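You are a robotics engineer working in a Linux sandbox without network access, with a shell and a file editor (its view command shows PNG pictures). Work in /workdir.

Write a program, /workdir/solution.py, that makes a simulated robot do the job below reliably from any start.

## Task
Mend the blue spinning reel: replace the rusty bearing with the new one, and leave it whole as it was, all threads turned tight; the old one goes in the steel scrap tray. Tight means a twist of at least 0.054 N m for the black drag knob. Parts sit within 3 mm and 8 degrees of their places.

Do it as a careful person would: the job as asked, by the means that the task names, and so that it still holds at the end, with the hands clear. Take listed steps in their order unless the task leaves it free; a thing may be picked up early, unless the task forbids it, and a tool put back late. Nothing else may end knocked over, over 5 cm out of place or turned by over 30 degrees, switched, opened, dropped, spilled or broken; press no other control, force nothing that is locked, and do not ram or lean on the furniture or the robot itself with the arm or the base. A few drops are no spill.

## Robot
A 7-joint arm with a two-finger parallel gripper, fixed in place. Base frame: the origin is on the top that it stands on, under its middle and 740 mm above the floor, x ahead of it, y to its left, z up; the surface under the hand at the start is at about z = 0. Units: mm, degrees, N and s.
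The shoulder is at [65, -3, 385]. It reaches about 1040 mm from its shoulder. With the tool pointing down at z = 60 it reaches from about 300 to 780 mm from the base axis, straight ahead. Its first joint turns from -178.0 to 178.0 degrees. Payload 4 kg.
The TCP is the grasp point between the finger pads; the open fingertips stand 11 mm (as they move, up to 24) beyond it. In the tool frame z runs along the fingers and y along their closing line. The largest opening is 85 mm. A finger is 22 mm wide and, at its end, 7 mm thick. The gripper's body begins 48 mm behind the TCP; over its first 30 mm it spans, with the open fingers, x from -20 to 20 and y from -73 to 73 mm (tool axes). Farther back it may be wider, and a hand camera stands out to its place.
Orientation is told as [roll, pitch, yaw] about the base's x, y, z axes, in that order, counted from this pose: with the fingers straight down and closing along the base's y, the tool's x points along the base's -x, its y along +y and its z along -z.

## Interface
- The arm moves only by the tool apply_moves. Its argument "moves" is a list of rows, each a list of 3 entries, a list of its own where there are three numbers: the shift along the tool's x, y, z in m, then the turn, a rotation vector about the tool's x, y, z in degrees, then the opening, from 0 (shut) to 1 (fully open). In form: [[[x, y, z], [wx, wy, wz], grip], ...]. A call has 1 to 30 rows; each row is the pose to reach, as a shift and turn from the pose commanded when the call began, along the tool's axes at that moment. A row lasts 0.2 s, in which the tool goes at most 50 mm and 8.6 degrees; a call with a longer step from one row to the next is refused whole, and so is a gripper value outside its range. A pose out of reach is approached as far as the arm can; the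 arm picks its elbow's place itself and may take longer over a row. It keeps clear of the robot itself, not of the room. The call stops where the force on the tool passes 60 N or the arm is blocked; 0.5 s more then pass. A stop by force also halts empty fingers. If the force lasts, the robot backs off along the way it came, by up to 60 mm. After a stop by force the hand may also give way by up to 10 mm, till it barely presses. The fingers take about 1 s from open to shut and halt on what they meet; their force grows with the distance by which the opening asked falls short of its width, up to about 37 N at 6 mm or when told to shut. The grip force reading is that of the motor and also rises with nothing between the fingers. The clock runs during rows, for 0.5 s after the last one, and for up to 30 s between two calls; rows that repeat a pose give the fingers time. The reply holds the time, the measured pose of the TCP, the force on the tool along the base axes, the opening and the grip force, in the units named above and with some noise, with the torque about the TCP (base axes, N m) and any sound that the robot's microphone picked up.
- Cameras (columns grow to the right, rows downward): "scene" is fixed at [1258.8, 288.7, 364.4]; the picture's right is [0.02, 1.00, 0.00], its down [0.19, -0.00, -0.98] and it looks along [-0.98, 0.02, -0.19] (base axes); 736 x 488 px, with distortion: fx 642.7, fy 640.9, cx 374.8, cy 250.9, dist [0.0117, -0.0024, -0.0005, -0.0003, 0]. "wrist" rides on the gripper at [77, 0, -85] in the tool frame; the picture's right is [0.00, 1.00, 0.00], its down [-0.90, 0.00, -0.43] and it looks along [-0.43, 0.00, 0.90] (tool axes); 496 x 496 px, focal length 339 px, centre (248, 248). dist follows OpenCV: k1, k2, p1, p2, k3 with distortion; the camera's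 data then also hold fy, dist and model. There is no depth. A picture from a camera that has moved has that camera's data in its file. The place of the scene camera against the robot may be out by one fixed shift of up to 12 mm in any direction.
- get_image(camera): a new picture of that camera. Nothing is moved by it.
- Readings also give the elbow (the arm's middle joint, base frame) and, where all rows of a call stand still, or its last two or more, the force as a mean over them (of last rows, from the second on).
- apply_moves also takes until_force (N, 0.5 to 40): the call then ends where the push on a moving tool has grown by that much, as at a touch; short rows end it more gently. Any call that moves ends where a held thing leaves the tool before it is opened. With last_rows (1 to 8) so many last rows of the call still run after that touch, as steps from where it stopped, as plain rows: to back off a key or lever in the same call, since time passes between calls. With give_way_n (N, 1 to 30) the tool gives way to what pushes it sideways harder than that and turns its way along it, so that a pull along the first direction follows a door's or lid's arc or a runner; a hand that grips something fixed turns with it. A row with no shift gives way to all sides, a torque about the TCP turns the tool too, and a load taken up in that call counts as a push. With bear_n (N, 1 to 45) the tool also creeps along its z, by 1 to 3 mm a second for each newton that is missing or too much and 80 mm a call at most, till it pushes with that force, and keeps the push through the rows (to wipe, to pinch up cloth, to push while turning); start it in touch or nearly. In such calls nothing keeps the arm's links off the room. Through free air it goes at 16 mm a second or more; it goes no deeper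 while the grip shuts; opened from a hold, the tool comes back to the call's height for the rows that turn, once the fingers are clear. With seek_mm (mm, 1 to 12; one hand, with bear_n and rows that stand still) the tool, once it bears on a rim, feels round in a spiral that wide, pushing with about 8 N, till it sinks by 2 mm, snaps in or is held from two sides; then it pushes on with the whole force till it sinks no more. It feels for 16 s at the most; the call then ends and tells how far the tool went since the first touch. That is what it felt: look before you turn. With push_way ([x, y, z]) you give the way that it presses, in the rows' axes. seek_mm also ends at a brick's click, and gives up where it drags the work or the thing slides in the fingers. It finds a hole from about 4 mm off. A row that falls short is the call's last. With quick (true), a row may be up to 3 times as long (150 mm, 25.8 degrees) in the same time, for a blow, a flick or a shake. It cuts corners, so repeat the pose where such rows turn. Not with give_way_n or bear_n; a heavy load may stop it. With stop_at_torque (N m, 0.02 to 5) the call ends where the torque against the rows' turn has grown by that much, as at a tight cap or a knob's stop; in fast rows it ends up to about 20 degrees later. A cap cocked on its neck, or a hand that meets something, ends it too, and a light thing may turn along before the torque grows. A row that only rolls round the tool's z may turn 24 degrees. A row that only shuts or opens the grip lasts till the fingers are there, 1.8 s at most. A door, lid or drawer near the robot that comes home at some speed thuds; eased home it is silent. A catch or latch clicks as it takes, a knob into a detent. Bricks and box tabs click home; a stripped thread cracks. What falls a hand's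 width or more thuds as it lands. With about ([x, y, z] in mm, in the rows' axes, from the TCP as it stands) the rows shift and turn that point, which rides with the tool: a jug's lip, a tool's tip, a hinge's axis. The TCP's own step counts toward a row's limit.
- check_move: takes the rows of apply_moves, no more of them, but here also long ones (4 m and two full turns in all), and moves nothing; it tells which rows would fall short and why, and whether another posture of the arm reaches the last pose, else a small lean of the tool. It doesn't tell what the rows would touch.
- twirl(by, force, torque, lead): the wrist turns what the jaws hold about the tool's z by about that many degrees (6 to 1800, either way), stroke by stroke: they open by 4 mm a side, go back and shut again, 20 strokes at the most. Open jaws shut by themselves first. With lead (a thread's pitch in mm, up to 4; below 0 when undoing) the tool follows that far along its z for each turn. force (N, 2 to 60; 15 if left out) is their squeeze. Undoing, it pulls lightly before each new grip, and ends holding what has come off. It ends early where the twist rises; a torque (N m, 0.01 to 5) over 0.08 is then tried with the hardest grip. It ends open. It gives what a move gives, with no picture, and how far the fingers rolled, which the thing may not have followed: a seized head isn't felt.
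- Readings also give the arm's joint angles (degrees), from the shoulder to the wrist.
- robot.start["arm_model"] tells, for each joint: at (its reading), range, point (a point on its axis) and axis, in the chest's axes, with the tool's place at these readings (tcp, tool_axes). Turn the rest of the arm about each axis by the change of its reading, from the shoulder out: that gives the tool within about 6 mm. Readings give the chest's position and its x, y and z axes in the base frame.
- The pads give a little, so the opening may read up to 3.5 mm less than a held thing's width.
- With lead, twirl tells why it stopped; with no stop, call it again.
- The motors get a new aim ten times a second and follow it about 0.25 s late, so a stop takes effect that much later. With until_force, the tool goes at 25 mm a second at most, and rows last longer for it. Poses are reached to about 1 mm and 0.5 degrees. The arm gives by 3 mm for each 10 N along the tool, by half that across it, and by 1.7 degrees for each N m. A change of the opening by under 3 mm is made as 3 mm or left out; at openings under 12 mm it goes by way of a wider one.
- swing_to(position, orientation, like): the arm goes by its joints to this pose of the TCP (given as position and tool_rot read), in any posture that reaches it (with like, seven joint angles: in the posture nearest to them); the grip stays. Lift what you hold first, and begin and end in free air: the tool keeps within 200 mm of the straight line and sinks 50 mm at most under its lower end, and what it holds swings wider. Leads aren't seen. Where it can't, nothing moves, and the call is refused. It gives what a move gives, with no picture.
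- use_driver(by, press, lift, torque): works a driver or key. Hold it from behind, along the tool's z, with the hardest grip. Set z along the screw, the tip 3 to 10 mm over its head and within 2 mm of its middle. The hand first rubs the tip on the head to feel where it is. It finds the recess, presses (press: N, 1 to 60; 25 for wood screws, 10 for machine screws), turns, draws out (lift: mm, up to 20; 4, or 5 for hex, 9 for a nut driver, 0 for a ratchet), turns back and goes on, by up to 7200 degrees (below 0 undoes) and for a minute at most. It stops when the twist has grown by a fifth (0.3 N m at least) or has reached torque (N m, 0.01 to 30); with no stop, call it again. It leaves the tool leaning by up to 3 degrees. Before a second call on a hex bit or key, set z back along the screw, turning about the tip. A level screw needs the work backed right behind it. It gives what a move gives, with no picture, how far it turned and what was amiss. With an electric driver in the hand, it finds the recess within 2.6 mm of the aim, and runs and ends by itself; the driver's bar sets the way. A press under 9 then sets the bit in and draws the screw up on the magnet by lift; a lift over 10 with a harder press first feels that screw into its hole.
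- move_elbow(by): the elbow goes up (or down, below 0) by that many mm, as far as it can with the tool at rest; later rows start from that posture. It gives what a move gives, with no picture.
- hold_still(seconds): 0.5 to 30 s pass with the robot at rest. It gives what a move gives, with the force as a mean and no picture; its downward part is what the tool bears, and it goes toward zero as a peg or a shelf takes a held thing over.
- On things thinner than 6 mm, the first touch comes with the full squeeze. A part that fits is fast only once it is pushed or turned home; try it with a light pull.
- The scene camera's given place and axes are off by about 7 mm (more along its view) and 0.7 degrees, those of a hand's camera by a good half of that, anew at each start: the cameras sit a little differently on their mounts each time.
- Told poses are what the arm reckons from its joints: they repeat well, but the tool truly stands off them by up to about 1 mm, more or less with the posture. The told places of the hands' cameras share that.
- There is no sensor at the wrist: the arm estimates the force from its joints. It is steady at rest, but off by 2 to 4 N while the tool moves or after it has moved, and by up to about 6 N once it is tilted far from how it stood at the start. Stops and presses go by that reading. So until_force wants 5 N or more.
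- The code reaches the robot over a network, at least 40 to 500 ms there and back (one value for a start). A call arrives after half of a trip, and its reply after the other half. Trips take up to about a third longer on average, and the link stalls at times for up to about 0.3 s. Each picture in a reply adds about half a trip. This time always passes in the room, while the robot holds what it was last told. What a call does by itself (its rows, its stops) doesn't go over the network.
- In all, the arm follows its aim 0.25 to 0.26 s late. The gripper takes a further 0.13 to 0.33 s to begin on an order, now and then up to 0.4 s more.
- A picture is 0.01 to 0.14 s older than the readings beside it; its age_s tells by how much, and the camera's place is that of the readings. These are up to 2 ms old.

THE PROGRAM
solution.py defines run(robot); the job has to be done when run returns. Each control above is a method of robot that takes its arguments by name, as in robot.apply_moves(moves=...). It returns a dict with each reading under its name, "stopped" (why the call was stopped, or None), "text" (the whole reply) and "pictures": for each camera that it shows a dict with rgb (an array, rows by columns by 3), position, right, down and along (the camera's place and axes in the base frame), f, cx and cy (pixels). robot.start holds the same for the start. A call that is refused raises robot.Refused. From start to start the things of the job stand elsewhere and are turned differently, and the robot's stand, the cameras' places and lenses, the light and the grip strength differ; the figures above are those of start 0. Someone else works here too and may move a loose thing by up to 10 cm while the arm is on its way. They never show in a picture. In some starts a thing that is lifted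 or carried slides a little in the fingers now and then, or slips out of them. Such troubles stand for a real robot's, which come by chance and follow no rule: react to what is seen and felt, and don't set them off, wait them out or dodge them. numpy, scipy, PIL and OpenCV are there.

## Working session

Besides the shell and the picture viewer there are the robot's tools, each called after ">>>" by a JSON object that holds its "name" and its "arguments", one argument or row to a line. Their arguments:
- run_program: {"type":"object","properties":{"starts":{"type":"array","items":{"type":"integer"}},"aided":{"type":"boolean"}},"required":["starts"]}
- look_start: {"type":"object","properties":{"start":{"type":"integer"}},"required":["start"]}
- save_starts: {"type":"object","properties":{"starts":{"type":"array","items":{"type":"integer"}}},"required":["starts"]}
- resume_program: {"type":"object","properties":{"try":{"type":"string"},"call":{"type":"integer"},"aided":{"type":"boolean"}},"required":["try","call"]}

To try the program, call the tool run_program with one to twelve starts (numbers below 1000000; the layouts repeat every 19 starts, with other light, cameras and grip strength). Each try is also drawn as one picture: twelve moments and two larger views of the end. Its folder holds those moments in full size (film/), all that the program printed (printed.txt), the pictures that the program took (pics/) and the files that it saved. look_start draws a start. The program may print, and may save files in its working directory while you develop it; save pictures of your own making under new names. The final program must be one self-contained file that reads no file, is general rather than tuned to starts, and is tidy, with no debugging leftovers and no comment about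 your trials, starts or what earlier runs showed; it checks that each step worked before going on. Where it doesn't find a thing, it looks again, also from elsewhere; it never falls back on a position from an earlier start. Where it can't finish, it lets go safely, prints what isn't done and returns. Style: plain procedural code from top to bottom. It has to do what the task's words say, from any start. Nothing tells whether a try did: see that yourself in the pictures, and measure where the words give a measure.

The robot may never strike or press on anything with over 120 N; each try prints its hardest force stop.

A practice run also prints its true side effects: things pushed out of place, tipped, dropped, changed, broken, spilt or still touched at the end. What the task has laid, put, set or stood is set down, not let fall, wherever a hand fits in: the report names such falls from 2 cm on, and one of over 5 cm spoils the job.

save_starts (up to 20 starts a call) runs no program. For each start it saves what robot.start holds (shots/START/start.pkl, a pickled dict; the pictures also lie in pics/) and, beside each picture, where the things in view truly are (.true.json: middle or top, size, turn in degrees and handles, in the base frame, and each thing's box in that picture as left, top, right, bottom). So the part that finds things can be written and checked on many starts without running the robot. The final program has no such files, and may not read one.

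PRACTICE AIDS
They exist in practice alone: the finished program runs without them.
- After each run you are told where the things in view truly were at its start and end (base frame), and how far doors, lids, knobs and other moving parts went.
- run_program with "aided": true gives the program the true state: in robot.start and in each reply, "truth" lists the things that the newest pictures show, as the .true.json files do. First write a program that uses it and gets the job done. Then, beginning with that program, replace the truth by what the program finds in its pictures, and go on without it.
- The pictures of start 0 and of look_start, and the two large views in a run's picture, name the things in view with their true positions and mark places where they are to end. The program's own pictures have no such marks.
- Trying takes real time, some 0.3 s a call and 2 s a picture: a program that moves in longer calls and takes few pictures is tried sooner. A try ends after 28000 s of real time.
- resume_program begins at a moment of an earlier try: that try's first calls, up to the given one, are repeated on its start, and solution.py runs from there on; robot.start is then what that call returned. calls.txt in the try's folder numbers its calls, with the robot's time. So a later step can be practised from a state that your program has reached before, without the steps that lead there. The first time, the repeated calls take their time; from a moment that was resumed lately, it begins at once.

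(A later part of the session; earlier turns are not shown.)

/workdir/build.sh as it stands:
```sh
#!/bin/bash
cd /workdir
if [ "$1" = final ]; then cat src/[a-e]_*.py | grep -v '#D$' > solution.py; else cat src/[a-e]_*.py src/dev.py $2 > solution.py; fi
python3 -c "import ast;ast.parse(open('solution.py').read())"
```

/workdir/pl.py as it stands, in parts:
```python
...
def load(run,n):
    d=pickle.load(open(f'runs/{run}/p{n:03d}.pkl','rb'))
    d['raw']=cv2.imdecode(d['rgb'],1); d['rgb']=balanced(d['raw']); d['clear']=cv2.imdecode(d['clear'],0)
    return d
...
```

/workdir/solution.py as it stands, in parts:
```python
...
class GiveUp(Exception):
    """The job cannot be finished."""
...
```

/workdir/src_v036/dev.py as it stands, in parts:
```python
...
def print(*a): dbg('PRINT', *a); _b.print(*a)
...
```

```bash
cd /workdir && cp solution.py final_v036.py && cat src/dev.py && sed -n 480,553p solution.py && sed -n 1440,1593p solution.py
```

```text
# ======== development wrapper
import pickle as _pk, time as _tm, traceback as _tb
np.set_printoptions(suppress=True, precision=2, linewidth=220)
_LOG = open('log.txt', 'w'); _N = [0]; _T0 = _tm.time(); _T = {}
def _f(x):
    if isinstance(x, (float, np.floating)): return '%.2f' % x
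    if isinstance(x, SimpleNamespace): return ' '.join(f'{k}={_f(v)}' for k, v in vars(x).items())
    return str(x)
import builtins as _b
def dbg(*a): _b.print(*[_f(x) for x in a], file=_LOG, flush=True)
def print(*a): dbg('PRINT', *a); _b.print(*a)
def keep(p):
    _N[0] += 1
    d = {k: v for k, v in p.items() if k not in ('rgb', 'clear')}
    d.update(rgb=cv2.imencode('.png', p['rgb'].round().astype(np.uint8))[1], clear=cv2.imencode('.png', p['clear'])[1], tcp=S.position, axes=S.axes, held=vars(S.held) if S.held else None, truth=_T.get('t'), reel=None if S.reel is None else S.reel.copy(), board=S.board, tray=S.tray, places=dict(S.places))
    _pk.dump(d, open('p%03d.pkl' % _N[0], 'wb'))
    dbg('PIC', _N[0], ' | '.join('%s %s t%s y%s' % (t['name'].split()[-1] if 'bear' not in t['name'] and 'spool' not in t['name'] else t['name'].split()[0], t['centre'], t['tilt'], t['yaw']) for t in _T.get('t') or [] if 'centre' in t and not t['name'].startswith(('reel s', 'spinning'))).replace('.0', ''))
class _Wrap:
    def __init__(s, r): s.r = r; s.start = r.start; s.Refused = r.Refused
    def __getattr__(s, n):
        def call(**k):
            try: r = getattr(s.r, n)(**k)
            except s.r.Refused as e: dbg('REFUSED', n, e); raise
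            _T['t'] = r.get('truth')
            if n != 'get_image':
                o = {a: b for a, b in k.items() if a != 'moves'}
                dbg('   .', n[:5], len(k.get('moves', [])), o or '', r['time'], '(%d)' % (_tm.time() - _T0), r['position'], r['tool_rot'], 'F', r['contact_force'], 'Tz', r['torque'][2], 'w', r['width'], 'j', [round(r['joint angles'][i]) for i in (0, 2, 6)])
                std = ('time','position','tool_rot','contact_force','torque','width','grip_force','joint angles','elbow','chest','joints allow','mean force')
                ex = [l for l in r['text'].split('\n') if not l.startswith(std)]
                if ex: dbg('     >>', ' | '.join(ex).replace("the force on the tool changed by as much as was asked; the commanded pose now lies on the row's line, as far along as the tool got", 'touch')[:300])
            return r
        return call
_run = run
def run(robot):
    t = _tm.process_time(); t1 = _tm.time()
    try: _run(_Wrap(robot))
    except Exception: dbg(_tb.format_exc()); raise
    finally: dbg('CPU', _tm.process_time() - t, 'wall', _tm.time() - t1)

def unwound(position, yaw):
    """The same yaw, counted so that turning to it stays within the wrist's range."""
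    return bearing_of(position - S.shoulder) + 180 + wrist_angle(position, yaw)


def between_pads(slant, depth, shift):
    """Where a part's middle sits between pads that slant against it: how far off their middle, how deep.

    The pads' lowest corner is then depth under the part's middle, and nearly under it if they slant much;
    a shift moves that corner away along the part's face.
    """
    angle = np.radians(abs(slant))
    behind = min(11.0, 2.4 / np.tan(2 * angle + 1e-6)) + shift
    return (np.sign(slant) * (behind * np.cos(angle) + depth * np.sin(angle) - 11),
            depth * np.cos(angle) - behind * np.sin(angle))


def choose_pose(point, width, opening, options, skip=()):
    """The best clear way to have a point between the pads; options are (cost, yaw, lean, slide, bite)."""
    tip = tip_reach(width)
    boxes, balls = hand_boxes(opening, tip), obstacles(skip)
    options = [(cost + 0.04 * abs(unwound(point, yaw) - S.yaw) + 4 * max(0, abs(wrist_angle(point, yaw)) - 142), yaw, *rest)
               for cost, yaw, *rest in options if abs(wrist_angle(point, yaw)) < 166]
    best, best_cost = None, np.inf
    for cost, yaw, lean, slide, bite in sorted(options):
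        if cost >= best_cost:
            break
        axes = hand_axes(yaw, lean)
        offset = -axes @ (slide, 0, tip - bite)
        if not reachable(point + offset, axes) or clearance([(point + offset, axes)], boxes, balls) <= 0:
            continue
        top, entry = way_in(point + offset, yaw, lean)
        poses = [(position, axes) for position in np.linspace(point + offset, entry, 5)]
        poses += [(entry + share * (top - entry), hand_axes(yaw, (1 - share) * lean)) for share in (0.25, 0.5, 0.75, 1)]
        room = clearance(poses, boxes, balls)
        cost += 2 * max(0, 15 - room) + 8 * max(0, 5 - room)
        if room > 0 and cost < best_cost and all(reachable(*pose) for pose in poses):
            best_cost = cost
            best = SimpleNamespace(offset=offset, yaw=yaw, lean=lean, slide=slide, bite=bite, room=room, cost=cost)
    return best


# ---------------------------------------------------------------- moving

def take_in(reply, as_aim=False):
    """Keep a reply's readings; after a stop, the pose that it tells is the commanded one."""
    S.reply = reply
    S.position = np.array(reply["position"], float)
    S.axes = Rotation.from_euler("xyz", reply["tool_rot"], degrees=True).as_matrix() @ hand_axes(0)
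    if as_aim or reply["stopped"]:
        S.aim, S.aim_axes = S.position.copy(), S.axes
    wound = bearing_of(S.position - S.shoulder) + 180 + reply["joint angles"][6]
    S.yaw = wound + wrap(bearing_of(S.aim_axes[:, 1]) - 90 - wound)
    S.lean = float(np.degrees(np.arcsin(S.aim_axes[2, 0])))
    if S.held and S.grip == 0 and reply["width"] < S.held.width - 3:
        S.lost, S.held = S.held.name, None
        S.last_seen[S.lost] = at_height(S.position, BOARD_TOP)
        raise Setback(f"the {S.lost} slipped out of the fingers")
    return reply


def send(poses, **options):
    """One call through a list of (position, axes); tells whether it was stopped."""
    rows, turn = [], np.zeros(3)
    for position, axes in poses:
        before, turn = turn, Rotation.from_matrix(S.aim_axes.T @ axes).as_rotvec(degrees=True)
        if np.linalg.norm(turn - before) > 180:              # keep counting on past half a turn
            turn *= 1 - 360 / np.linalg.norm(turn)
        rows.append([(S.aim_axes.T @ (position - S.aim) / 1000).tolist(), turn.tolist(), S.grip])
    reply = S.robot.apply_moves(moves=rows, **options)
    S.aim, S.aim_axes = poses[-1]
    return bool(take_in(reply)["stopped"])


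def survey():
    find_board()
    calibrate_camera()
    find_tray()
    if find_part("new bearing") is None:
        raise GiveUp("the new bearing was not found")


def look_on_shaft(name):
    """See whether a part is on the shaft and how far over its seat, and keep both; tells whether it is."""
    S.stack = [other for other in S.stack if other != name]
    rise = height_on_shaft(name, top_part())
    S.stack += [name] * (rise is not None)
    S.rise = max(0.0, rise or 0.0)
    return rise is not None


def remove(name):
    """Take a part off the reel and park it."""
    if name in S.stack:
        take_off(name)
    if S.held:
        put_down()
    elif find_part(name) is None:
        raise GiveUp(f"the {name} is lost")


def scrap(name):
    """Bring the rusty bearing into the tray, and see that it lies there."""
    find_tray()
    if name in S.stack:
        take_off(name)
    if not S.held:
        fetch(name)
    put_in_tray()
    check_scrap(name)


def check_scrap(name):
    if find_part(name) is None:
        raise GiveUp(f"the {name} is lost")
    find_tray()
    if outside(S.places[name], placed(box(TRAY_HALF), S.tray)) > -5:
        raise Setback(f"the {name} lies outside the scrap tray")


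def fit(name):
    """Put a part on the shaft, and see that it is on its seat."""
    if S.held:
        put_down()
    if name not in S.stack:
        put_on(name)
    if not look_on_shaft(name):
        raise Setback(f"the {name} is not on the shaft")
    if S.rise > 2.5:
        take_off(name)
        raise Setback(f"the {name} was not on its seat")
    S.rise = 0.0


def screw_on(name):
    """Put the knob on, turn it tight, and see that it is down on the spool."""
    if S.held:
        put_down()
    if name not in S.stack:
        start_knob()
    tighten_knob()
    if not look_on_shaft(name):
        raise Setback("the drag knob is not on the shaft")
    if S.rise > 2.5:
        unscrew_knob()
        raise Setback("the drag knob was tight but not down on the spool")


def attempt(step, *parts):
    """Do a step; after a setback, draw back and begin it anew."""
    for _ in range(7):
        try:
            if S.lost and not look_on_shaft(S.lost) and S.lost not in parts:
                find_part(S.lost)
            S.lost = None
            if S.tray_is_stale and not S.held:
                S.tray_is_stale, S.blocked = False, []
                find_tray()
            step(*parts)
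            return
        except (Setback, S.robot.Refused) as setback:
            print(f"{setback}; trying again")
            draw_back()
    raise GiveUp("too many attempts failed")


def draw_back():
    """Go up and away; the knob is let go of if it is on its thread."""
    try:
        if S.held and S.held.name in S.stack:
            let_go()
        elif not S.held and S.grip == 0:
            set_grip(max(30, S.reply["width"]))
        withdraw()
    except (Setback, S.robot.Refused) as setback:
        print(setback)


def leave():
    """Set down what is still in the hand, and take the hand clear of everything."""
    for _ in range(3):
        try:
            draw_back()
            if S.held:
                put_down()
            move(within_reach(at_height(S.aim, max(S.aim[2], 330))), lean=0.0)
            return
        except (Setback, GiveUp, S.robot.Refused) as reason:
            print(reason)
    if S.held:
        feel(S.aim[2], 6.0)
        let_go()
        draw_back()


def run(robot):
    joints = np.array(robot.start["arm_model"]["point"]) + robot.start["chest position"]
    S.__dict__.clear()
    S.__dict__.update(
        robot=robot, grip=1.0, held=None, camera_error=np.zeros(6),
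        shoulder=at_height(joints[0], joints[1][2]),
        links=np.linalg.norm(np.diff([*joints[1::2], robot.start["position"]], axis=0), axis=1),
        board=None, reel=None, tray=None, tray_is_stale=False, blocked=[], places={}, last_seen={},
        parked_at={}, failed_grips=[], entry=None, first_turns={}, lost=None, rise=0.0,
        stack=["rusty bearing", "click gear", "spool", "drag knob"])
    take_in(robot.start, as_aim=True)

    steps = [("find the reel, the tray and the new bearing", survey),
             ("take off the drag knob", remove, "drag knob"),
             ("take off the spool", remove, "spool"),
             ("take off the click gear", remove, "click gear"),
             ("put the rusty bearing in the scrap tray", scrap, "rusty bearing"),
             ("fit the new bearing", fit, "new bearing"),
             ("fit the click gear", fit, "click gear"),
             ("fit the spool", fit, "spool"),
             ("screw the drag knob tight", screw_on, "drag knob")]
    undone = [words for words, *_ in steps]
    for words, step, *parts in steps:
        try:
            attempt(step, *parts)
            undone.remove(words)
        except GiveUp as reason:
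            print(f"Could not {words}: {reason}.")
            if step is not scrap or S.stack or S.held:       # with the shaft bare, the reel can still be built up
                break
    leave()
    print(f"Not done: {'; '.join(undone)}." if undone else "The reel is mended.")
```

View /workdir/runs/037_start1004/film.png

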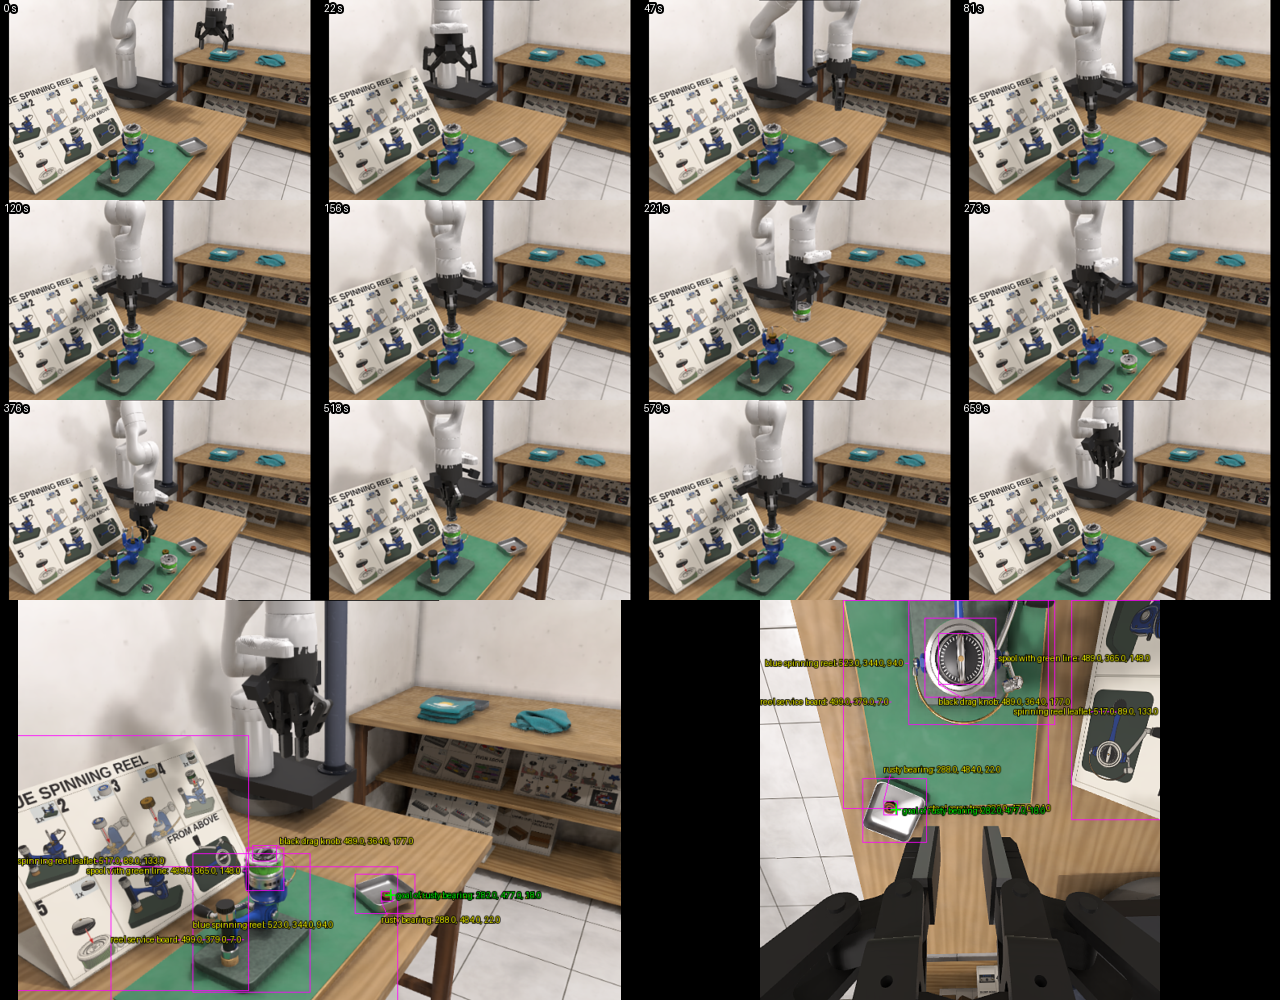

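```bash
cd /workdir && cat > probe1004.py <<'EOF'

_real_attempt = attempt
def attempt(step, *parts):
    if step is survey:
        return _real_attempt(step, *parts)
    raise GiveUp("probe ends here")
EOF
./build.sh dev probe1004.py && grep -n "def find_board" -A50 solution.py; grep -n "def within_reach" -A12 solution.py; grep -n "def withdraw" -A22 solution.py
```

```text
717:def find_board():
718-    """Find the board and the reel on it, from high above."""
719-    guesses = [mat_middle(snap("scene")), mat_middle(snap())]
720-    guesses = [guess for guess in guesses if guess is not None and 250 < np.linalg.norm(guess[:2]) < 950]
721-    guesses += [S.shoulder * (1, 1, 0) + 520 * heading(angle) for angle in (0, 40, -40, 80, -80, 120, -120)]
722-    for guess in guesses:
723-        unwind_arm(guess)
724-        middle = mat_middle(snap())
725-        if middle is not None and find_reel(middle):
726-            return
727-    raise GiveUp("the reel was not found")
728-
729-
730-def find_reel(near):
731-    pictures = []
732-    for _ in range(3):
733-        pictures.append(look_at(at_height(near, BOARD_TOP), 12, 400, pictures))
734-        board_score, board = fit_board(pictures[-1], near)
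735-        reel_score, reel = fit_reel(pictures[-1], board if board_score > 0.5 else near)
736-        dbg("board", board_score, board, "reel", reel_score, reel)  #D
737-        if board_score > 0.55 and reel_score > 0.85:
738-            S.board, S.reel = board, reel
739-            return True
740-        near = board if board_score > 0.4 else near
741-    return False
742-
743-
744-def calibrate_camera():
745-    """Find the shaft and the error of the camera's mount, by seeing the knob from several sides."""
746-    face = at_height(S.reel, PARTS["drag knob"]["seat"] + PARTS["drag knob"]["face"])
747-    middle = unwound(face, bearing_of(face - S.shoulder) + 180)
748-    views = []
749-    for turn, z, slant in ((0, 330, 18), (100, 245, 26), (0, 245, 2), (0, 245, 26), (-100, 245, 26)):
750-        travel(view_pose(face, z, middle + turn, slant), middle + turn)
751-        picture = snap()
752-        score, found = fit_distance([picture], "drag knob", face, 14 if views else 30, range(-20, 21))
753-        dbg("cal", score, found)  #D
754-        if score > 0.5:
755-            face = face if views else in_sight(picture, found, face[2])
756-            views.append((picture, found, 0.5 * (z < 300)))
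757-    if len(views) < 4:
758-        raise Setback("the drag knob was not seen on the reel")
759-
760-    def misses(x):
761-        """How far each view's knob is from where it should be: in pixels, and by its size in distance."""
762-        true = at_height(x[6:], face[2])
763-        across = [project(picture, true, x[:6]) - project(picture, found) for picture, found, _ in views]
764-        along = [weight * (math.dist(camera(picture, x[:6])[0], true) - math.dist(camera(picture)[0], found))
765-                 for picture, found, weight in views]
766-        return np.concatenate([*across, along, x[:3] / 4, x[3:6] / 0.3])
767-
613:def within_reach(position, lean_axes=hand_axes(0)):
614-    """The position, drawn in toward the robot as far as the arm needs."""
615-    inward = -heading(bearing_of(position - S.shoulder))
616-    for shift in range(0, 400, 5):
617-        if reachable(position + shift * inward, lean_axes):
618-            return position + shift * inward
619-    return position
620-
621-
622-def travel(position, yaw, lean=0.0):
623-    """Go over everything to a pose that is itself over everything."""
624-    withdraw()
625-    raise_elbow()
598:def withdraw():
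599-    """Back out the way the hand came in, till it and what it holds are over everything."""
600-    if S.entry is not None and S.aim[2] < S.entry[2] - 3:
601-        move(S.entry, step=25)
602-    S.entry = None
603-    if S.aim[2] < travel_height() - 3:
604-        move(within_reach(at_height(S.aim, travel_height())), lean=0.0, step=25)
605-
606-
607-def raise_elbow():
608-    """The elbow wanders sideways as the hand turns to and fro; bring it back up."""
609-    if abs(S.reply["joint angles"][2]) > 55:
610-        take_in(S.robot.move_elbow(by=250))
611-
612-
613-def within_reach(position, lean_axes=hand_axes(0)):
614-    """The position, drawn in toward the robot as far as the arm needs."""
615-    inward = -heading(bearing_of(position - S.shoulder))
616-    for shift in range(0, 400, 5):
617-        if reachable(position + shift * inward, lean_axes):
618-            return position + shift * inward
619-    return position
620-
```

>>> {"name": "run_program", "arguments": {
  "starts": [1004]
}}

```text
start 1004: the program ran to its end; ended at 49 s after 34 calls; force stops 0; side effects: none; picture: runs/038_start1004/film.png
truly, at the start (base frame, mm): new bearing middle [384.0, 361.0, 18.0], turned -19.0 degrees; spool with green line middle [490.0, 365.0, 148.0], turned 180.0 degrees; black drag knob middle [490.0, 365.0, 177.0], turned 180.0 degrees; scrap top [283.0, 478.0, 18.0], turned -27.0 degrees; steel scrap tray middle [283.0, 478.0, 24.0], turned -27.0 degrees
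truly, at the end (base frame, mm): new bearing middle [384.0, 361.0, 18.0], turned -19.0 degrees; spool with green line middle [490.0, 365.0, 148.0], turned 180.0 degrees; black drag knob middle [490.0, 365.0, 177.0], turned 180.0 degrees; scrap top [283.0, 478.0, 18.0], turned -27.0 degrees; blue spinning reel middle [524.0, 345.0, 94.0], turned 180.0 degrees; reel service board middle [500.0, 380.0, 7.0], turned 180.0 degrees; spinning reel leaflet middle [517.0, 89.0, 133.0], turned 178.0 degrees; steel scrap tray middle [283.0, 478.0, 24.0], turned -27.0 degrees
the hand met something on its way; trying again
Could not take off the drag knob: probe ends here.
Not done: take off the drag knob; take off the spool; take off the click gear; put the rusty bearing in the scrap tray; fit the new bearing; fit the click gear; fit the spool; screw the drag knob tight.
```

```bash
cd /workdir && cp final_v036.py solution.py && head -30 runs/038_start1004/log.txt | cut -c1-420; sed -n 395,480p solution.py
```

```text
===== find the reel, the tray and the new bearing
PIC 1 
PIC 2 
   . apply 2  1.90 (3) [69.9, 447.2, 359.3] [0.1, 0.0, 0.0] F [0.8, -0.4, -2.0] Tz 0.07 w 85.10 j [85, -5, 90]
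     >> the forearm leant on something, up to 16 N | stops so far: 1 | stopped in row 2: the arm was blocked (arm near the robot's body); the commanded pose is now the measured one
PRINT the hand met something on its way; trying again
PIC 3 
PIC 4 
   . apply 2  4.30 (7) [71.8, 446.4, 394.3] [-0.6, 0.0, -0.3] F [0.9, -0.4, -1.0] Tz -0.03 w 85.10 j [84, -6, 90]
     >> the forearm leant on something, up to 30 N | stops so far: 1
   . apply 1  5.30 (8) [68.3, 447.7, 404.1] [0.4, 0.1, 0.2] F [-0.6, -1.0, -1.8] Tz -0.04 w 85.10 j [83, -9, 89]
     >> the forearm leant on something, up to 31 N | stops so far: 1
   . apply 1  6.30 (9) [69.1, 447.8, 401.2] [0.1, -0.1, 0.2] F [-1.4, 0.5, 0.3] Tz 0.18 w 85.10 j [83, -9, 89]
     >> the forearm leant on something, up to 7 N | stops so far: 1
   . swing 0 {'position': [518.9400634765625, 375.23077392578125, 420.0], 'orientation': [0.0, 0.0, -140.71686360311935], 'like': [39.28313639688062, 30.0, 0.0, 70.0, 0.0, 80.0, 0.0]} 11.50 (13) [519.0, 374.7, 420.0] [-0.1, -0.1, -140.8] F [0.1, 0.0, -1.5] Tz 0.10 w 85.10 j [44, 15, 5]
     >> stops so far: 1
   . apply 1  12.50 (15) [518.6, 375.9, 420.1] [-0.1, 0.0, -140.7] F [-0.4, 0.0, -1.3] Tz 0.17 w 85.10 j [44, 15, 5]
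     >> stops so far: 1
PIC 5 
   . apply 1  13.90 (17) [518.0, 396.5, 400.1] [0.0, -0.1, -140.7] F [1.7, -0.5, -0.9] Tz 0.15 w 85.10 j [46, 14, 3]
     >> stops so far: 1
PIC 6 
board 0.87 [500.25 380.88   0.  ] reel 1.38 [491.04 366.32 181.  ]
   . apply 3  18.60 (24) [491.5, 367.7, 330.5] [-0.1, 0.3, -139.8] F [0.1, -0.7, -1.2] Tz 0.22 w 85.10 j [47, 14, 6]
     >> stops so far: 1
PIC 7 
cal 0.71 [495.16 370.06 189.  ]
   . apply 14  24.00 (31) [492.7, 367.0, 244.8] [0.1, -0.1, -39.4] F [0.4, 0.3, 0.4] Tz 0.10 w 85.10 j [34, -12, 94]
     >> stops so far: 1
PIC 8 
    They are the fingertip, finger, linkage, knuckles, body, plug, camera, its bracket and the wrist.
    """
    half = opening / 2
    return np.array([(-11, 11, half, half + 7, tip - 7, tip), (-12, 12, half, half + 14, tip - 42, tip - 7),
                     (-20, 20, 0, half + 32, -48, tip - 42), (-20, 20, 0, 73, -95, -48), (-38, 38, 0, 40, -143, -90),
                     (-56, -30, 0, 20, -143, -83), (64, 102, 0, 26, -143, -76), (0, 80, 0, 46, -175, -143),
                     (-48, 48, 0, 48, -340, -143)]).reshape(-1, 3, 2)


def reel_balls():
    return np.zeros((0, 4)) if S.reel is None else rods_as_balls(REEL_RODS, S.reel)


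def part_balls(skip=()):
    balls = [(*place + PARTS[name]["height"] / 2 * UP, np.hypot(PARTS[name]["radius"], PARTS[name]["height"] / 2))
             for name, place in S.places.items() if name not in skip]
    return np.reshape(balls + S.blocked, (-1, 4))


def tray_balls():
    if S.tray is None:
        return np.zeros((0, 4))
    corners = [(x * (TRAY_HALF[0] - 1), y * (TRAY_HALF[1] - 1)) for x, y in ((1, 1), (1, -1), (-1, -1), (-1, 1), (1, 1))]
    return rods_as_balls([(4, [(x, y, z) for x, y in corners]) for z in (TRAY_TOP - 10, TRAY_TOP + 1)], S.tray)


def obstacles(skip=()):
    return np.r_[reel_balls(), tray_balls(), part_balls(skip)]


def supports():
    """The flat tops that a part may lie on, the highest first."""
    tray = [] if S.tray is None else [placed((*box(TRAY_HALF, -3, 8), TRAY_FLOOR), S.tray)]
    return [placed(STAND, S.reel), *tray, placed((*box(BOARD_HALF), BOARD_TOP), S.board), (*disc(5000), 0.0)]


def reachable(position, axes):
    """Whether the arm, with its elbow up, is long enough for a pose and need not bend its wrist too far."""
    upper_arm, forearm, hand = S.links
    to_wrist = position - hand * axes[:, 2] - S.shoulder
    distance = np.linalg.norm(to_wrist)
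    if not 300 < distance < upper_arm + forearm - 9:
        return False
    droop = np.arccos((distance ** 2 + forearm ** 2 - upper_arm ** 2) / (2 * distance * forearm))
    slope = np.arcsin(to_wrist[2] / distance) - droop
    return (np.cos(slope) * heading(bearing_of(to_wrist)) + np.sin(slope) * UP) @ axes[:, 2] > np.cos(np.radians(111))


def travel_height():
    return TRAVEL_Z + (22 if S.held and S.held.name == "spool" else 0)


def way_in(position, yaw, lean):
    """The two places by which the hand comes to a pose: upright over everything, and leaning behind the pose."""
    way = hand_axes(yaw, lean)[:, 2]
    entry = position - way * min(110, (position[2] - travel_height()) / way[2])
    return within_reach(at_height(entry, travel_height())), entry


def clearance(poses, boxes, balls):
    """The least distance of the hand from anything, in a list of poses (position, axes)."""
    corners = np.array([corner for limits in boxes for corner in itertools.product(*limits)])
    corners = np.r_[corners, corners * (1, -1, 1), corners * (1, 0, 1)]
    points = np.concatenate([position + corners @ axes.T for position, axes in poses])
    margins = np.tile(np.where(corners[:, 2] < -45, 7.0, 0.7), len(poses))     # only fingers come close to a top
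    least = 50.0
    for top in supports():
        low = points[:, 2] < top[6] + margins
        if low.any():
            least = min(least, outside(points[low], top).min() * 4)
    for shape in LEAFLET_SHAPES:
        least = min(least, np.maximum(outside(points, placed(shape, S.reel)), points[:, 2] - shape[6]).min())
    for position, axes in poses:
        if least > 0:
            local = (balls[:, :3] - position) @ axes
            local[:, 1] = np.abs(local[:, 1])
            apart = np.maximum(np.maximum(boxes[..., 0] - local[:, None], local[:, None] - boxes[..., 1]), 0)
            least = min(least, (np.linalg.norm(apart, axis=-1) - balls[:, 3:]).min())
    return least


def wrist_angle(position, yaw):
    """How far a yaw at a position is from the middle of the wrist's range."""
    return wrap(yaw - bearing_of(position - S.shoulder) - 180)
```

```bash
cd /workdir && grep -l "leant" runs/*/log.txt | head -50; echo; grep -h "leant\|blocked\|near the robot" runs/*/log.txt | cut -c1-200 | sort | uniq -c | sort -rn | head -30; ls runs/*/log.txt | wc -l; ls shots | wc -l; ls runs/038_start1004 runs/038_start1004/film runs/038_start1004/pics | head -70
```

```text
runs/038_start1004/log.txt

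      1      >> the forearm leant on something, up to 7 N | stops so far: 1
      1      >> the forearm leant on something, up to 31 N | stops so far: 1
      1      >> the forearm leant on something, up to 30 N | stops so far: 1
      1      >> the forearm leant on something, up to 16 N | stops so far: 1 | stopped in row 2: the arm was blocked (arm near the robot's body); the commanded pose is now the measured one
102
19
runs/038_start1004:
calls.txt
film
film.png
log.txt
p001.pkl
p002.pkl
p003.pkl
p004.pkl
p005.pkl
p006.pkl
p007.pkl
p008.pkl
p009.pkl
p010.pkl
p011.pkl
p012.pkl
p013.pkl
p014.pkl
p015.pkl
p016.pkl
pics
printed.txt
solution.py

runs/038_start1004/film:
00_0s.png
01_0s.png
02_2s.png
03_11s.png
04_19s.png
05_24s.png
06_24s.png
07_31s.png
08_36s.png
09_43s.png
10_49s.png
11_49s.png

runs/038_start1004/pics:
000_scene.json
000_scene.png
000_wrist.json
000_wrist.png
001_scene.json
001_scene.png
002_wrist.json
002_wrist.png
004_scene.json
004_scene.png
005_wrist.json
005_wrist.png
012_wrist.json
012_wrist.png
014_wrist.json
014_wrist.png
017_wrist.json
017_wrist.png
020_wrist.json
020_wrist.png
022_wrist.json
022_wrist.png
025_wrist.json
025_wrist.png
027_wrist.json
027_wrist.png
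030_wrist.json
030_wrist.png
032_wrist.json
032_wrist.png
```

>>> {"name": "save_starts", "arguments": {
  "starts": [1004]
}}

```text
shots/1004: start.pkl, pics/000_scene.true.json, pics/000_wrist.true.json
```

View /workdir/runs/038_start1004/film.png

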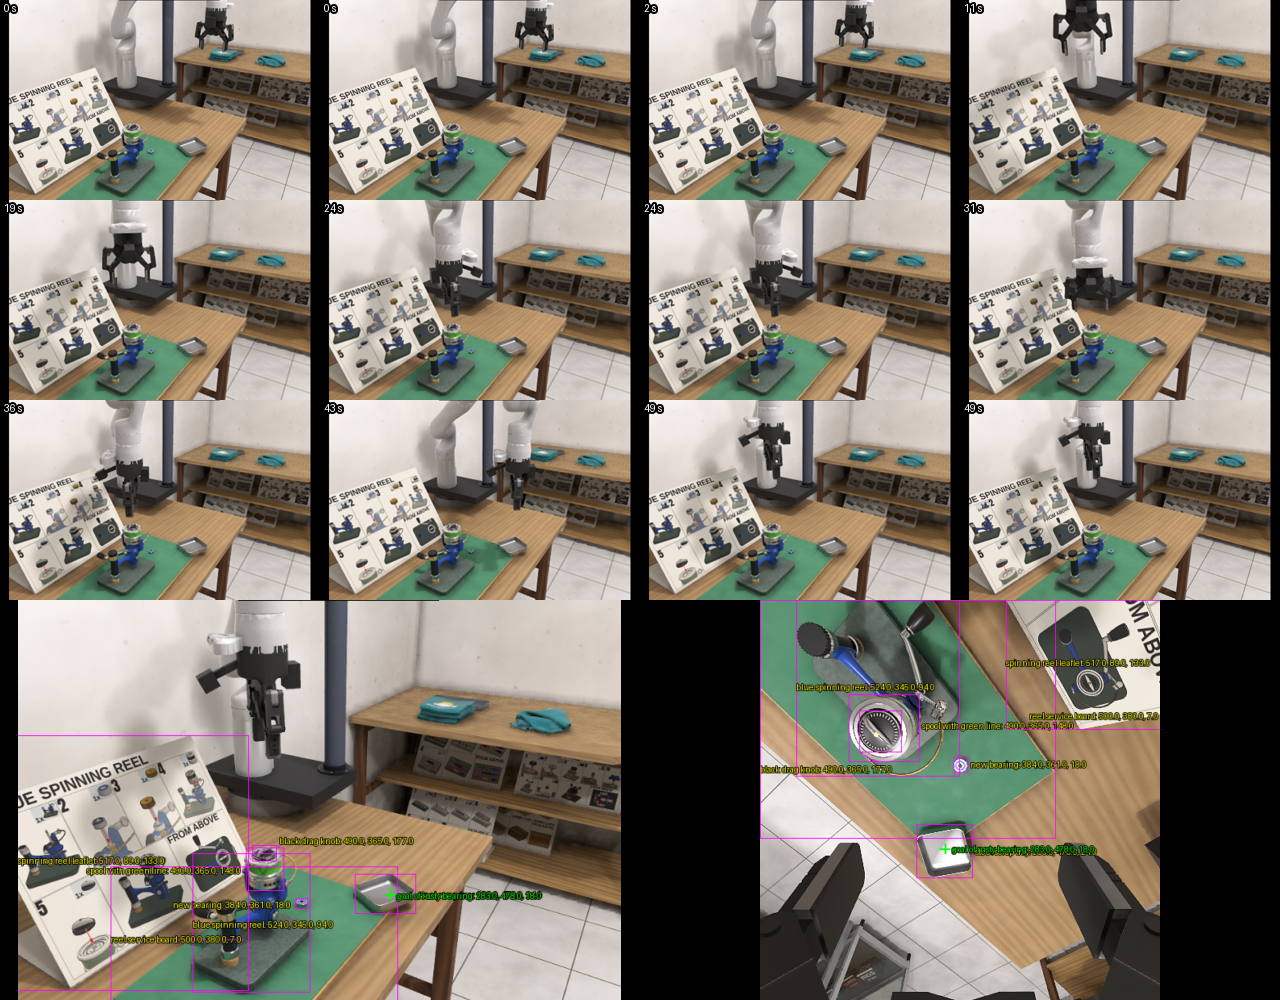

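```bash
cd /workdir && python3 - <<'EOF'
import pickle, glob, numpy as np
for d in sorted(glob.glob('shots/*/start.pkl'), key=lambda s:int(s.split('/')[1])):
    s=pickle.load(open(d,'rb'))
    print(d.split('/')[1], s['position'], s['tool_rot'], s['joint angles'], s['elbow'])
s=pickle.load(open('shots/1004/start.pkl','rb'))
print(s['text']); print(s.keys()); print(s['arm_model'])
EOF
for f in runs/0[23]*/log.txt; do echo -n "$f "; grep -m1 " apply" $f | cut -c1-170; done | tail -75
```

```text
0 [261.0, 383.1, 357.9] [0.1, -0.1, -0.1] [58.6, 19.5, -4.9, 91.9, 1.7, 68.5, 116.1] [137.1, 117.1, 782.0]
1 [80.1, 453.3, 411.7] [0.2, -0.2, 0.0] [86.9, 20.1, -0.8, 80.7, 0.4, 79.0, 92.3] [73.2, 144.0, 780.0]
2 [477.0, -19.5, 354.9] [0.0, 0.0, 0.0] [48.0, 39.6, 87.7, 96.8, -39.9, 83.3, -135.4] [251.0, 195.0, 705.0]
3 [537.9, 188.3, 384.6] [0.0, 0.0, 0.0] [-1.0, 35.0, -42.0, 70.5, 22.8, 82.6, 141.4] [297.0, -11.1, 732.0]
4 [453.6, 61.3, 383.2] [0.0, -0.1, 0.0] [-33.7, 24.2, -60.9, 93.5, 21.8, 75.1, 149.2] [195.2, -100.0, 771.0]
5 [326.1, -427.4, 346.5] [0.0, 0.0, 0.0] [-48.3, 29.3, 16.2, 79.4, -8.2, 72.5, -114.9] [194.1, -159.1, 750.9]
6 [435.1, -148.9, 444.7] [0.1, 0.0, 0.0] [13.6, 15.0, 47.3, 86.1, -11.1, 83.7, -146.0] [172.0, 18.9, 790.0]
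7 [517.4, 165.2, 355.8] [0.0, 0.0, 0.1] [-7.9, 34.2, -47.7, 80.3, 25.3, 76.6, 139.4] [288.9, -39.2, 736.0]
8 [518.8, 162.5, 414.6] [0.0, 0.0, 0.0] [-4.6, 30.2, -42.1, 72.3, 19.8, 84.7, 144.7] [266.9, -24.0, 750.9]
9 [541.5, -47.6, 379.5] [0.0, -0.1, 0.0] [20.4, 28.5, 42.8, 80.1, -19.3, 78.7, -157.4] [253.9, 64.9, 751.9]
10 [279.1, 338.7, 371.7] [0.0, 0.0, 0.0] [54.8, 15.1, -2.8, 95.4, 0.8, 69.5, 122.3] [126.9, 85.9, 791.0]
11 [457.1, 134.6, 357.7] [0.0, 0.0, 0.0] [-14.9, 24.8, -48.4, 93.2, 19.4, 70.8, 142.5] [224.9, -51.2, 768.9]
12 [474.5, 1.1, 421.2] [0.0, 0.0, -0.1] [129.3, -44.5, 82.1, 88.3, 44.4, 96.7, 136.2] [252.0, -218.0, 688.9]
13 [169.1, 427.9, 372.7] [0.1, -0.1, 0.0] [73.9, 19.9, -2.4, 88.4, 0.9, 71.6, 103.6] [105.1, 136.0, 781.2]
14 [515.0, 161.1, 366.0] [0.0, 0.0, 0.0] [-7.3, 32.3, -45.2, 79.9, 22.9, 77.1, 141.5] [277.9, -35.0, 742.9]
15 [328.5, 293.4, 406.2] [0.0, 0.0, -0.1] [42.7, 13.1, -5.9, 91.6, 1.3, 75.4, 131.2] [132.9, 59.9, 794.9]
16 [521.9, 152.1, 412.1] [0.0, -0.1, 0.0] [-11.1, 33.6, -53.9, 72.5, 26.7, 86.4, 140.5] [283.0, -52.0, 737.9]
17 [481.7, 254.2, 427.4] [0.0, 0.0, 0.0] [18.2, 26.9, -21.7, 69.4, 9.7, 85.4, 141.4] [240.9, 53.1, 761.0]
18 [197.3, 472.1, 346.6] [0.0, 0.0, 0.0] [70.3, 27.8, -5.3, 81.2, 2.6, 71.2, 104.2] [131.0, 182.0, 757.1]
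1004 [70.2, 447.4, 348.7] [0.0, 0.0, 0.0] [85.3, 21.9, -4.7, 90.1, 1.9, 68.1, 89.7] [78.3, 155.9, 774.9]
time: 0.0
position: [70.2, 447.4, 348.7]
tool_rot: [0.0, 0.0, 0.0]
contact_force: [0.0, 0.0, 0.0]
torque: [0.0, 0.0, 0.0]
width: 85.1
grip_force: 0.3
joint angles: [85.3, 21.9, -4.7, 90.1, 1.9, 68.1, 89.7]
elbow: [78.3, 155.9, 774.9]
chest position: [0.1, -0.1, 384.9]
chest axes: [[1.0, 0.0, 0.0], [0.0, 1.0, 0.0], [0.0, 0.0, 1.0]]
dict_keys(['stopped', 'text', 'time', 'position', 'tool_rot', 'contact_force', 'torque', 'width', 'grip_force', 'joint angles', 'elbow', 'chest position', 'chest axes', 'pictures', 'arm_model'])
{'at': [85.27, 21.92, -4.67, 90.07, 1.88, 68.08, 89.68], 'range': [[-175.0, 175.0], [-126.0, 126.0], [-175.0, 175.0], [2.0, 145.0], [-175.0, 175.0], [-117.0, 117.0], [-175.0, 175.0]], 'point': [[60.0, 0.0, -128.3], [65.4, -0.4, 0.0], [78.2, 77.3, 195.2], [78.3, 155.6, 390.6], [70.9, 349.0, 313.0], [70.1, 447.3, 273.5], [70.0, 447.3, 106.0]], 'axis': [[0.0, 0.0, 1.0], [-0.9966, 0.0824, 0.0], [-0.0308, -0.372, -0.9277], [-0.9995, 0.0068, 0.0304], [0.005, -0.9277, 0.3732], [-1.0, -0.0055, -0.0001], [-0.0001, -0.0002, 1.0]], 'slides': [False, False, False, False, False, False, False], 'tcp': [70.0, 447.4, -36.1], 'tool_axes': [[-1.0, 0.0001, -0.0001], [0.0001, 1.0, 0.0001], [0.0001, 0.0002, -1.0]]}
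runs/020_start27/log.txt    . apply 2  1.20 (4) [358.1, 252.2, 400.2] [0.1, -0.1, 0.0] F [-0.2, -0.5, -0.1] Tz -0.09 w 85.10 j [24, -20, 135]
runs/020_start29/log.txt    . apply 1  1.00 (6) [204.1, 411.8, 400.2] [0.2, 0.0, 0.0] F [-1.5, 1.1, 0.0] Tz -0.19 w 85.20 j [65, -8, 107]
runs/020_start30/log.txt    . apply 1  1.00 (4) [454.9, -68.1, 417.8] [0.0, 0.0, 0.0] F [-0.1, 0.2, 0.2] Tz -0.01 w 85.10 j [117, 80, 145]
runs/020_start31/log.txt    . apply 1  1.10 (6) [328.3, 338.3, 400.3] [0.1, 0.0, 0.0] F [0.2, 0.7, 1.0] Tz 0.00 w 85.20 j [48, -5, 127]
runs/020_start33/log.txt    . apply 1  1.20 (4) [440.9, 107.2, 444.8] [0.0, 0.0, 0.1] F [0.0, 0.0, 0.0] Tz 0.00 w 85.20 j [-31, -70, 141]
runs/020_start34/log.txt    . apply 1  1.00 (4) [427.1, 224.1, 433.1] [0.1, 0.0, 0.0] F [0.0, 0.0, 0.0] Tz 0.00 w 85.30 j [11, -29, 140]
runs/020_start35/log.txt    . apply 1  0.90 (5) [285.8, 359.8, 425.2] [0.0, 0.0, 0.0] F [0.0, 0.1, 0.1] Tz 0.00 w 85.20 j [56, -3, 122]
runs/020_start37/log.txt    . apply 1  2.50 (6) [260.1, 378.6, 413.5] [-0.1, 0.0, 0.0] F [-0.1, -0.2, 0.1] Tz -0.01 w 85.20 j [58, -5, 116]
runs/020_start38/log.txt    . apply 1  1.20 (5) [455.4, 133.4, 399.8] [0.0, 0.0, -0.2] F [-0.2, -0.2, -0.2] Tz -0.16 w 85.20 j [-18, -53, 143]
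runs/020_start39/log.txt    . apply 2  1.40 (4) [121.9, 443.2, 400.9] [0.1, 0.0, 0.0] F [0.4, 0.1, -0.7] Tz -0.04 w 85.30 j [78, -5, 96]
runs/020_start40/log.txt    . apply 1  1.40 (5) [500.7, -63.8, 425.3] [0.0, 0.0, 0.1] F [0.2, 0.3, 0.3] Tz 0.03 w 85.10 j [26, 53, -154]
runs/020_start41/log.txt    . apply 1  1.20 (4) [481.7, -251.0, 400.2] [-0.1, -0.1, 0.1] F [0.8, -0.7, -2.1] Tz 0.01 w 85.10 j [-12, 31, -138]
runs/021_start42/log.txt    . apply 2  1.90 (5) [539.7, 66.9, 400.3] [0.1, -0.2, 0.0] F [-0.6, 0.3, -0.2] Tz 0.09 w 85.10 j [-23, -56, 150]
runs/021_start43/log.txt    . apply 1  1.80 (4) [238.7, -418.4, 410.3] [0.0, 0.0, 0.0] F [-0.1, 0.0, 0.0] Tz -0.02 w 85.30 j [-65, 3, -112]
runs/021_start44/log.txt    . apply 1  1.10 (5) [169.9, 388.0, 400.3] [0.0, 0.1, 0.0] F [-0.1, 0.2, -0.4] Tz -0.05 w 85.20 j [70, -5, 105]
runs/021_start45/log.txt    . apply 1  1.10 (4) [455.3, -296.2, 400.0] [-0.1, 0.0, 0.1] F [-0.2, 0.7, -0.9] Tz -0.03 w 85.10 j [-25, 20, -136]
runs/021_start46/log.txt    . apply 1  1.90 (5) [459.0, -30.6, 428.1] [0.0, 0.0, 0.0] F [0.3, 0.2, 0.1] Tz -0.01 w 85.00 j [-49, -66, 162]
runs/021_start47/log.txt    . apply 2  1.30 (4) [354.4, 346.1, 400.1] [0.0, -0.1, 0.1] F [-0.2, 0.7, -1.0] Tz -0.12 w 85.20 j [44, -8, 128]
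runs/021_start51/log.txt    . apply 1  1.50 (4) [455.6, 62.6, 442.4] [0.0, 0.0, 0.1] F [0.3, -0.2, -0.1] Tz 0.00 w 85.20 j [-34, -63, 151]
runs/021_start54/log.txt    . apply 1  1.30 (4) [434.6, -35.7, 436.1] [-0.1, 0.0, 0.1] F [0.0, 0.0, -0.1] Tz -0.02 w 85.00 j [-133, -77, -127]
runs/021_start55/log.txt    . apply 2  1.30 (4) [477.3, 254.3, 400.6] [0.1, 0.0, -0.1] F [-1.0, 0.4, -0.4] Tz 0.08 w 85.10 j [19, -20, 141]
runs/021_start56/log.txt    . apply 1  1.20 (4) [41.6, 373.8, 442.9] [-0.1, 0.0, 0.0] F [0.0, -0.1, 0.0] Tz 0.00 w 85.10 j [90, -3, 87]
runs/021_start60/log.txt    . apply 2  1.40 (5) [466.8, -275.5, 400.1] [-0.1, 0.0, 0.0] F [0.8, -0.5, -1.0] Tz -0.26 w 85.10 j [-16, 30, -135]
runs/021_start72/log.txt    . apply 2  1.40 (5) [519.9, -63.0, 400.3] [0.0, -0.2, 0.1] F [1.7, 0.2, 1.3] Tz -0.10 w 85.30 j [22, 47, -155]
runs/022_start48/log.txt    . apply 1  1.10 (4) [450.4, 92.5, 439.3] [0.0, 0.0, 0.0] F [0.0, 0.0, 0.0] Tz -0.01 w 85.20 j [-31, -67, 144]
runs/022_start49/log.txt    . apply 1  1.60 (5) [515.9, 163.4, 400.2] [0.1, -0.2, 0.0] F [-1.6, 0.8, -2.3] Tz -0.23 w 85.10 j [-6, -44, 143]
runs/022_start50/log.txt    . apply 2  1.20 (4) [246.5, 393.0, 399.5] [0.1, -0.1, 0.2] F [0.2, 0.4, -1.4] Tz -0.03 w 85.10 j [60, -6, 114]
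runs/022_start53/log.txt    . apply 1  1.50 (4) [263.1, 377.0, 423.5] [0.0, 0.0, 0.0] F [-0.2, -0.3, -0.1] Tz -0.01 w 85.30 j [59, -3, 118]
runs/022_start57/log.txt    . apply 1  1.50 (4) [246.6, 388.1, 427.9] [0.0, 0.0, 0.0] F [-0.1, -0.1, 0.0] Tz -0.02 w 85.30 j [62, -3, 115]
runs/022_start59/log.txt    . apply 1  1.10 (4) [506.2, 198.2, 437.7] [0.0, 0.0, 0.0] F [0.0, 0.1, -0.1] Tz -0.01 w 85.20 j [2, -38, 143]
runs/022_start66/log.txt    . apply 1  1.40 (4) [448.8, 119.2, 400.6] [0.1, -0.2, 0.0] F [-1.6, -0.9, 0.7] Tz -0.04 w 85.10 j [-20, -53, 146]
runs/022_start70/log.txt    . apply 1  1.90 (5) [164.0, 431.4, 400.9] [0.1, 0.0, 0.0] F [-1.0, 0.3, -0.4] Tz 0.09 w 85.10 j [74, -4, 103]
runs/022_start73/log.txt    . apply 1  1.20 (4) [525.7, 139.2, 403.0] [-0.1, 0.0, 0.2] F [0.1, 0.0, 0.0] Tz 0.01 w 85.10 j [-14, -56, 141]
runs/022_start75/log.txt    . apply 2  1.50 (4) [161.1, 417.3, 401.3] [0.1, -0.1, 0.0] F [0.6, -0.9, -0.2] Tz 0.13 w 85.20 j [73, -4, 102]
runs/022_start79/log.txt    . apply 1  1.60 (5) [452.8, 80.4, 443.8] [0.0, 0.0, 0.0] F [0.0, 0.0, -0.1] Tz -0.02 w 85.20 j [-33, -66, 147]
runs/022_start89/log.txt    . apply 2  2.20 (6) [220.4, 402.8, 400.1] [0.2, -0.2, 0.1] F [-0.1, 1.0, -0.5] Tz -0.10 w 85.10 j [64, -6, 110]
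runs/023_start66/log.txt    . apply 5  319.80 (567) [571.0, 149.8, 232.1] [-0.2, 0.3, 134.8] F [0.3, -1.6, -0.6] Tz -0.13 w 31.80 j [31, 25, -47]
runs/024_start66/log.txt    . apply 5  320.60 (4) [571.8, 149.9, 233.0] [-0.1, 0.2, 135.1] F [0.3, -2.2, -0.2] Tz -0.08 w 31.80 j [31, 25, -47]
runs/025_start66/log.txt    . apply 5  354.10 (61) [577.4, 142.8, 241.2] [-0.2, -0.1, 139.9] F [0.2, -0.5, -0.9] Tz -0.04 w 55.90 j [30, 25, -41]
runs/027_start97/log.txt    . apply 1  414.10 (783) [603.1, 117.1, 232.6] [-0.1, -0.1, 134.8] F [-1.8, 2.4, 0.0] Tz -0.10 w 0.00 j [18, 10, -52]
runs/028_start57/log.txt    . apply 9  288.90 (631) [380.2, 215.4, 232.9] [0.1, 0.0, 175.3] F [0.2, 1.0, -0.1] Tz -0.08 w 30.70 j [35, 2, -38]
runs/029_start57/log.txt    . apply 4  415.90 (153) [395.8, 326.6, 232.0] [0.6, -0.1, 134.6] F [2.6, 1.2, 0.0] Tz 0.07 w 34.80 j [48, 6, -86]
runs/030_start57/log.txt    . apply 9  288.70 (4) [380.2, 215.5, 232.6] [0.0, 0.0, 175.3] F [0.4, 1.0, 0.4] Tz -0.08 w 30.70 j [35, 2, -38]
runs/031_start57/log.txt    . apply 9  288.90 (3) [380.2, 215.4, 232.9] [0.1, 0.0, 175.3] F [0.2, 1.0, -0.1] Tz -0.08 w 30.70 j [35, 2, -38]
runs/032_start57/log.txt    . apply 9  288.90 (4) [380.2, 215.4, 232.9] [0.1, 0.0, 175.3] F [0.2, 1.0, -0.1] Tz -0.08 w 30.70 j [35, 2, -38]
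runs/033_start57/log.txt    . apply 9  288.90 (2) [380.2, 215.4, 232.9] [0.1, 0.0, 175.3] F [0.2, 1.0, -0.1] Tz -0.08 w 30.70 j [35, 2, -38]
runs/034_start57/log.txt    . apply 9  288.90 (7) [380.2, 215.4, 232.9] [0.1, 0.0, 175.3] F [0.2, 1.0, -0.1] Tz -0.08 w 30.70 j [35, 2, -38]
runs/035_start97/log.txt    . apply 1  414.00 (3) [603.8, 116.8, 232.9] [-0.1, 0.0, 134.8] F [-1.4, 2.3, -0.6] Tz -0.09 w 0.00 j [17, 10, -52]
runs/038_start1004/log.txt    . apply 2  1.90 (3) [69.9, 447.2, 359.3] [0.1, 0.0, 0.0] F [0.8, -0.4, -2.0] Tz 0.07 w 85.10 j [85, -5, 90]
```

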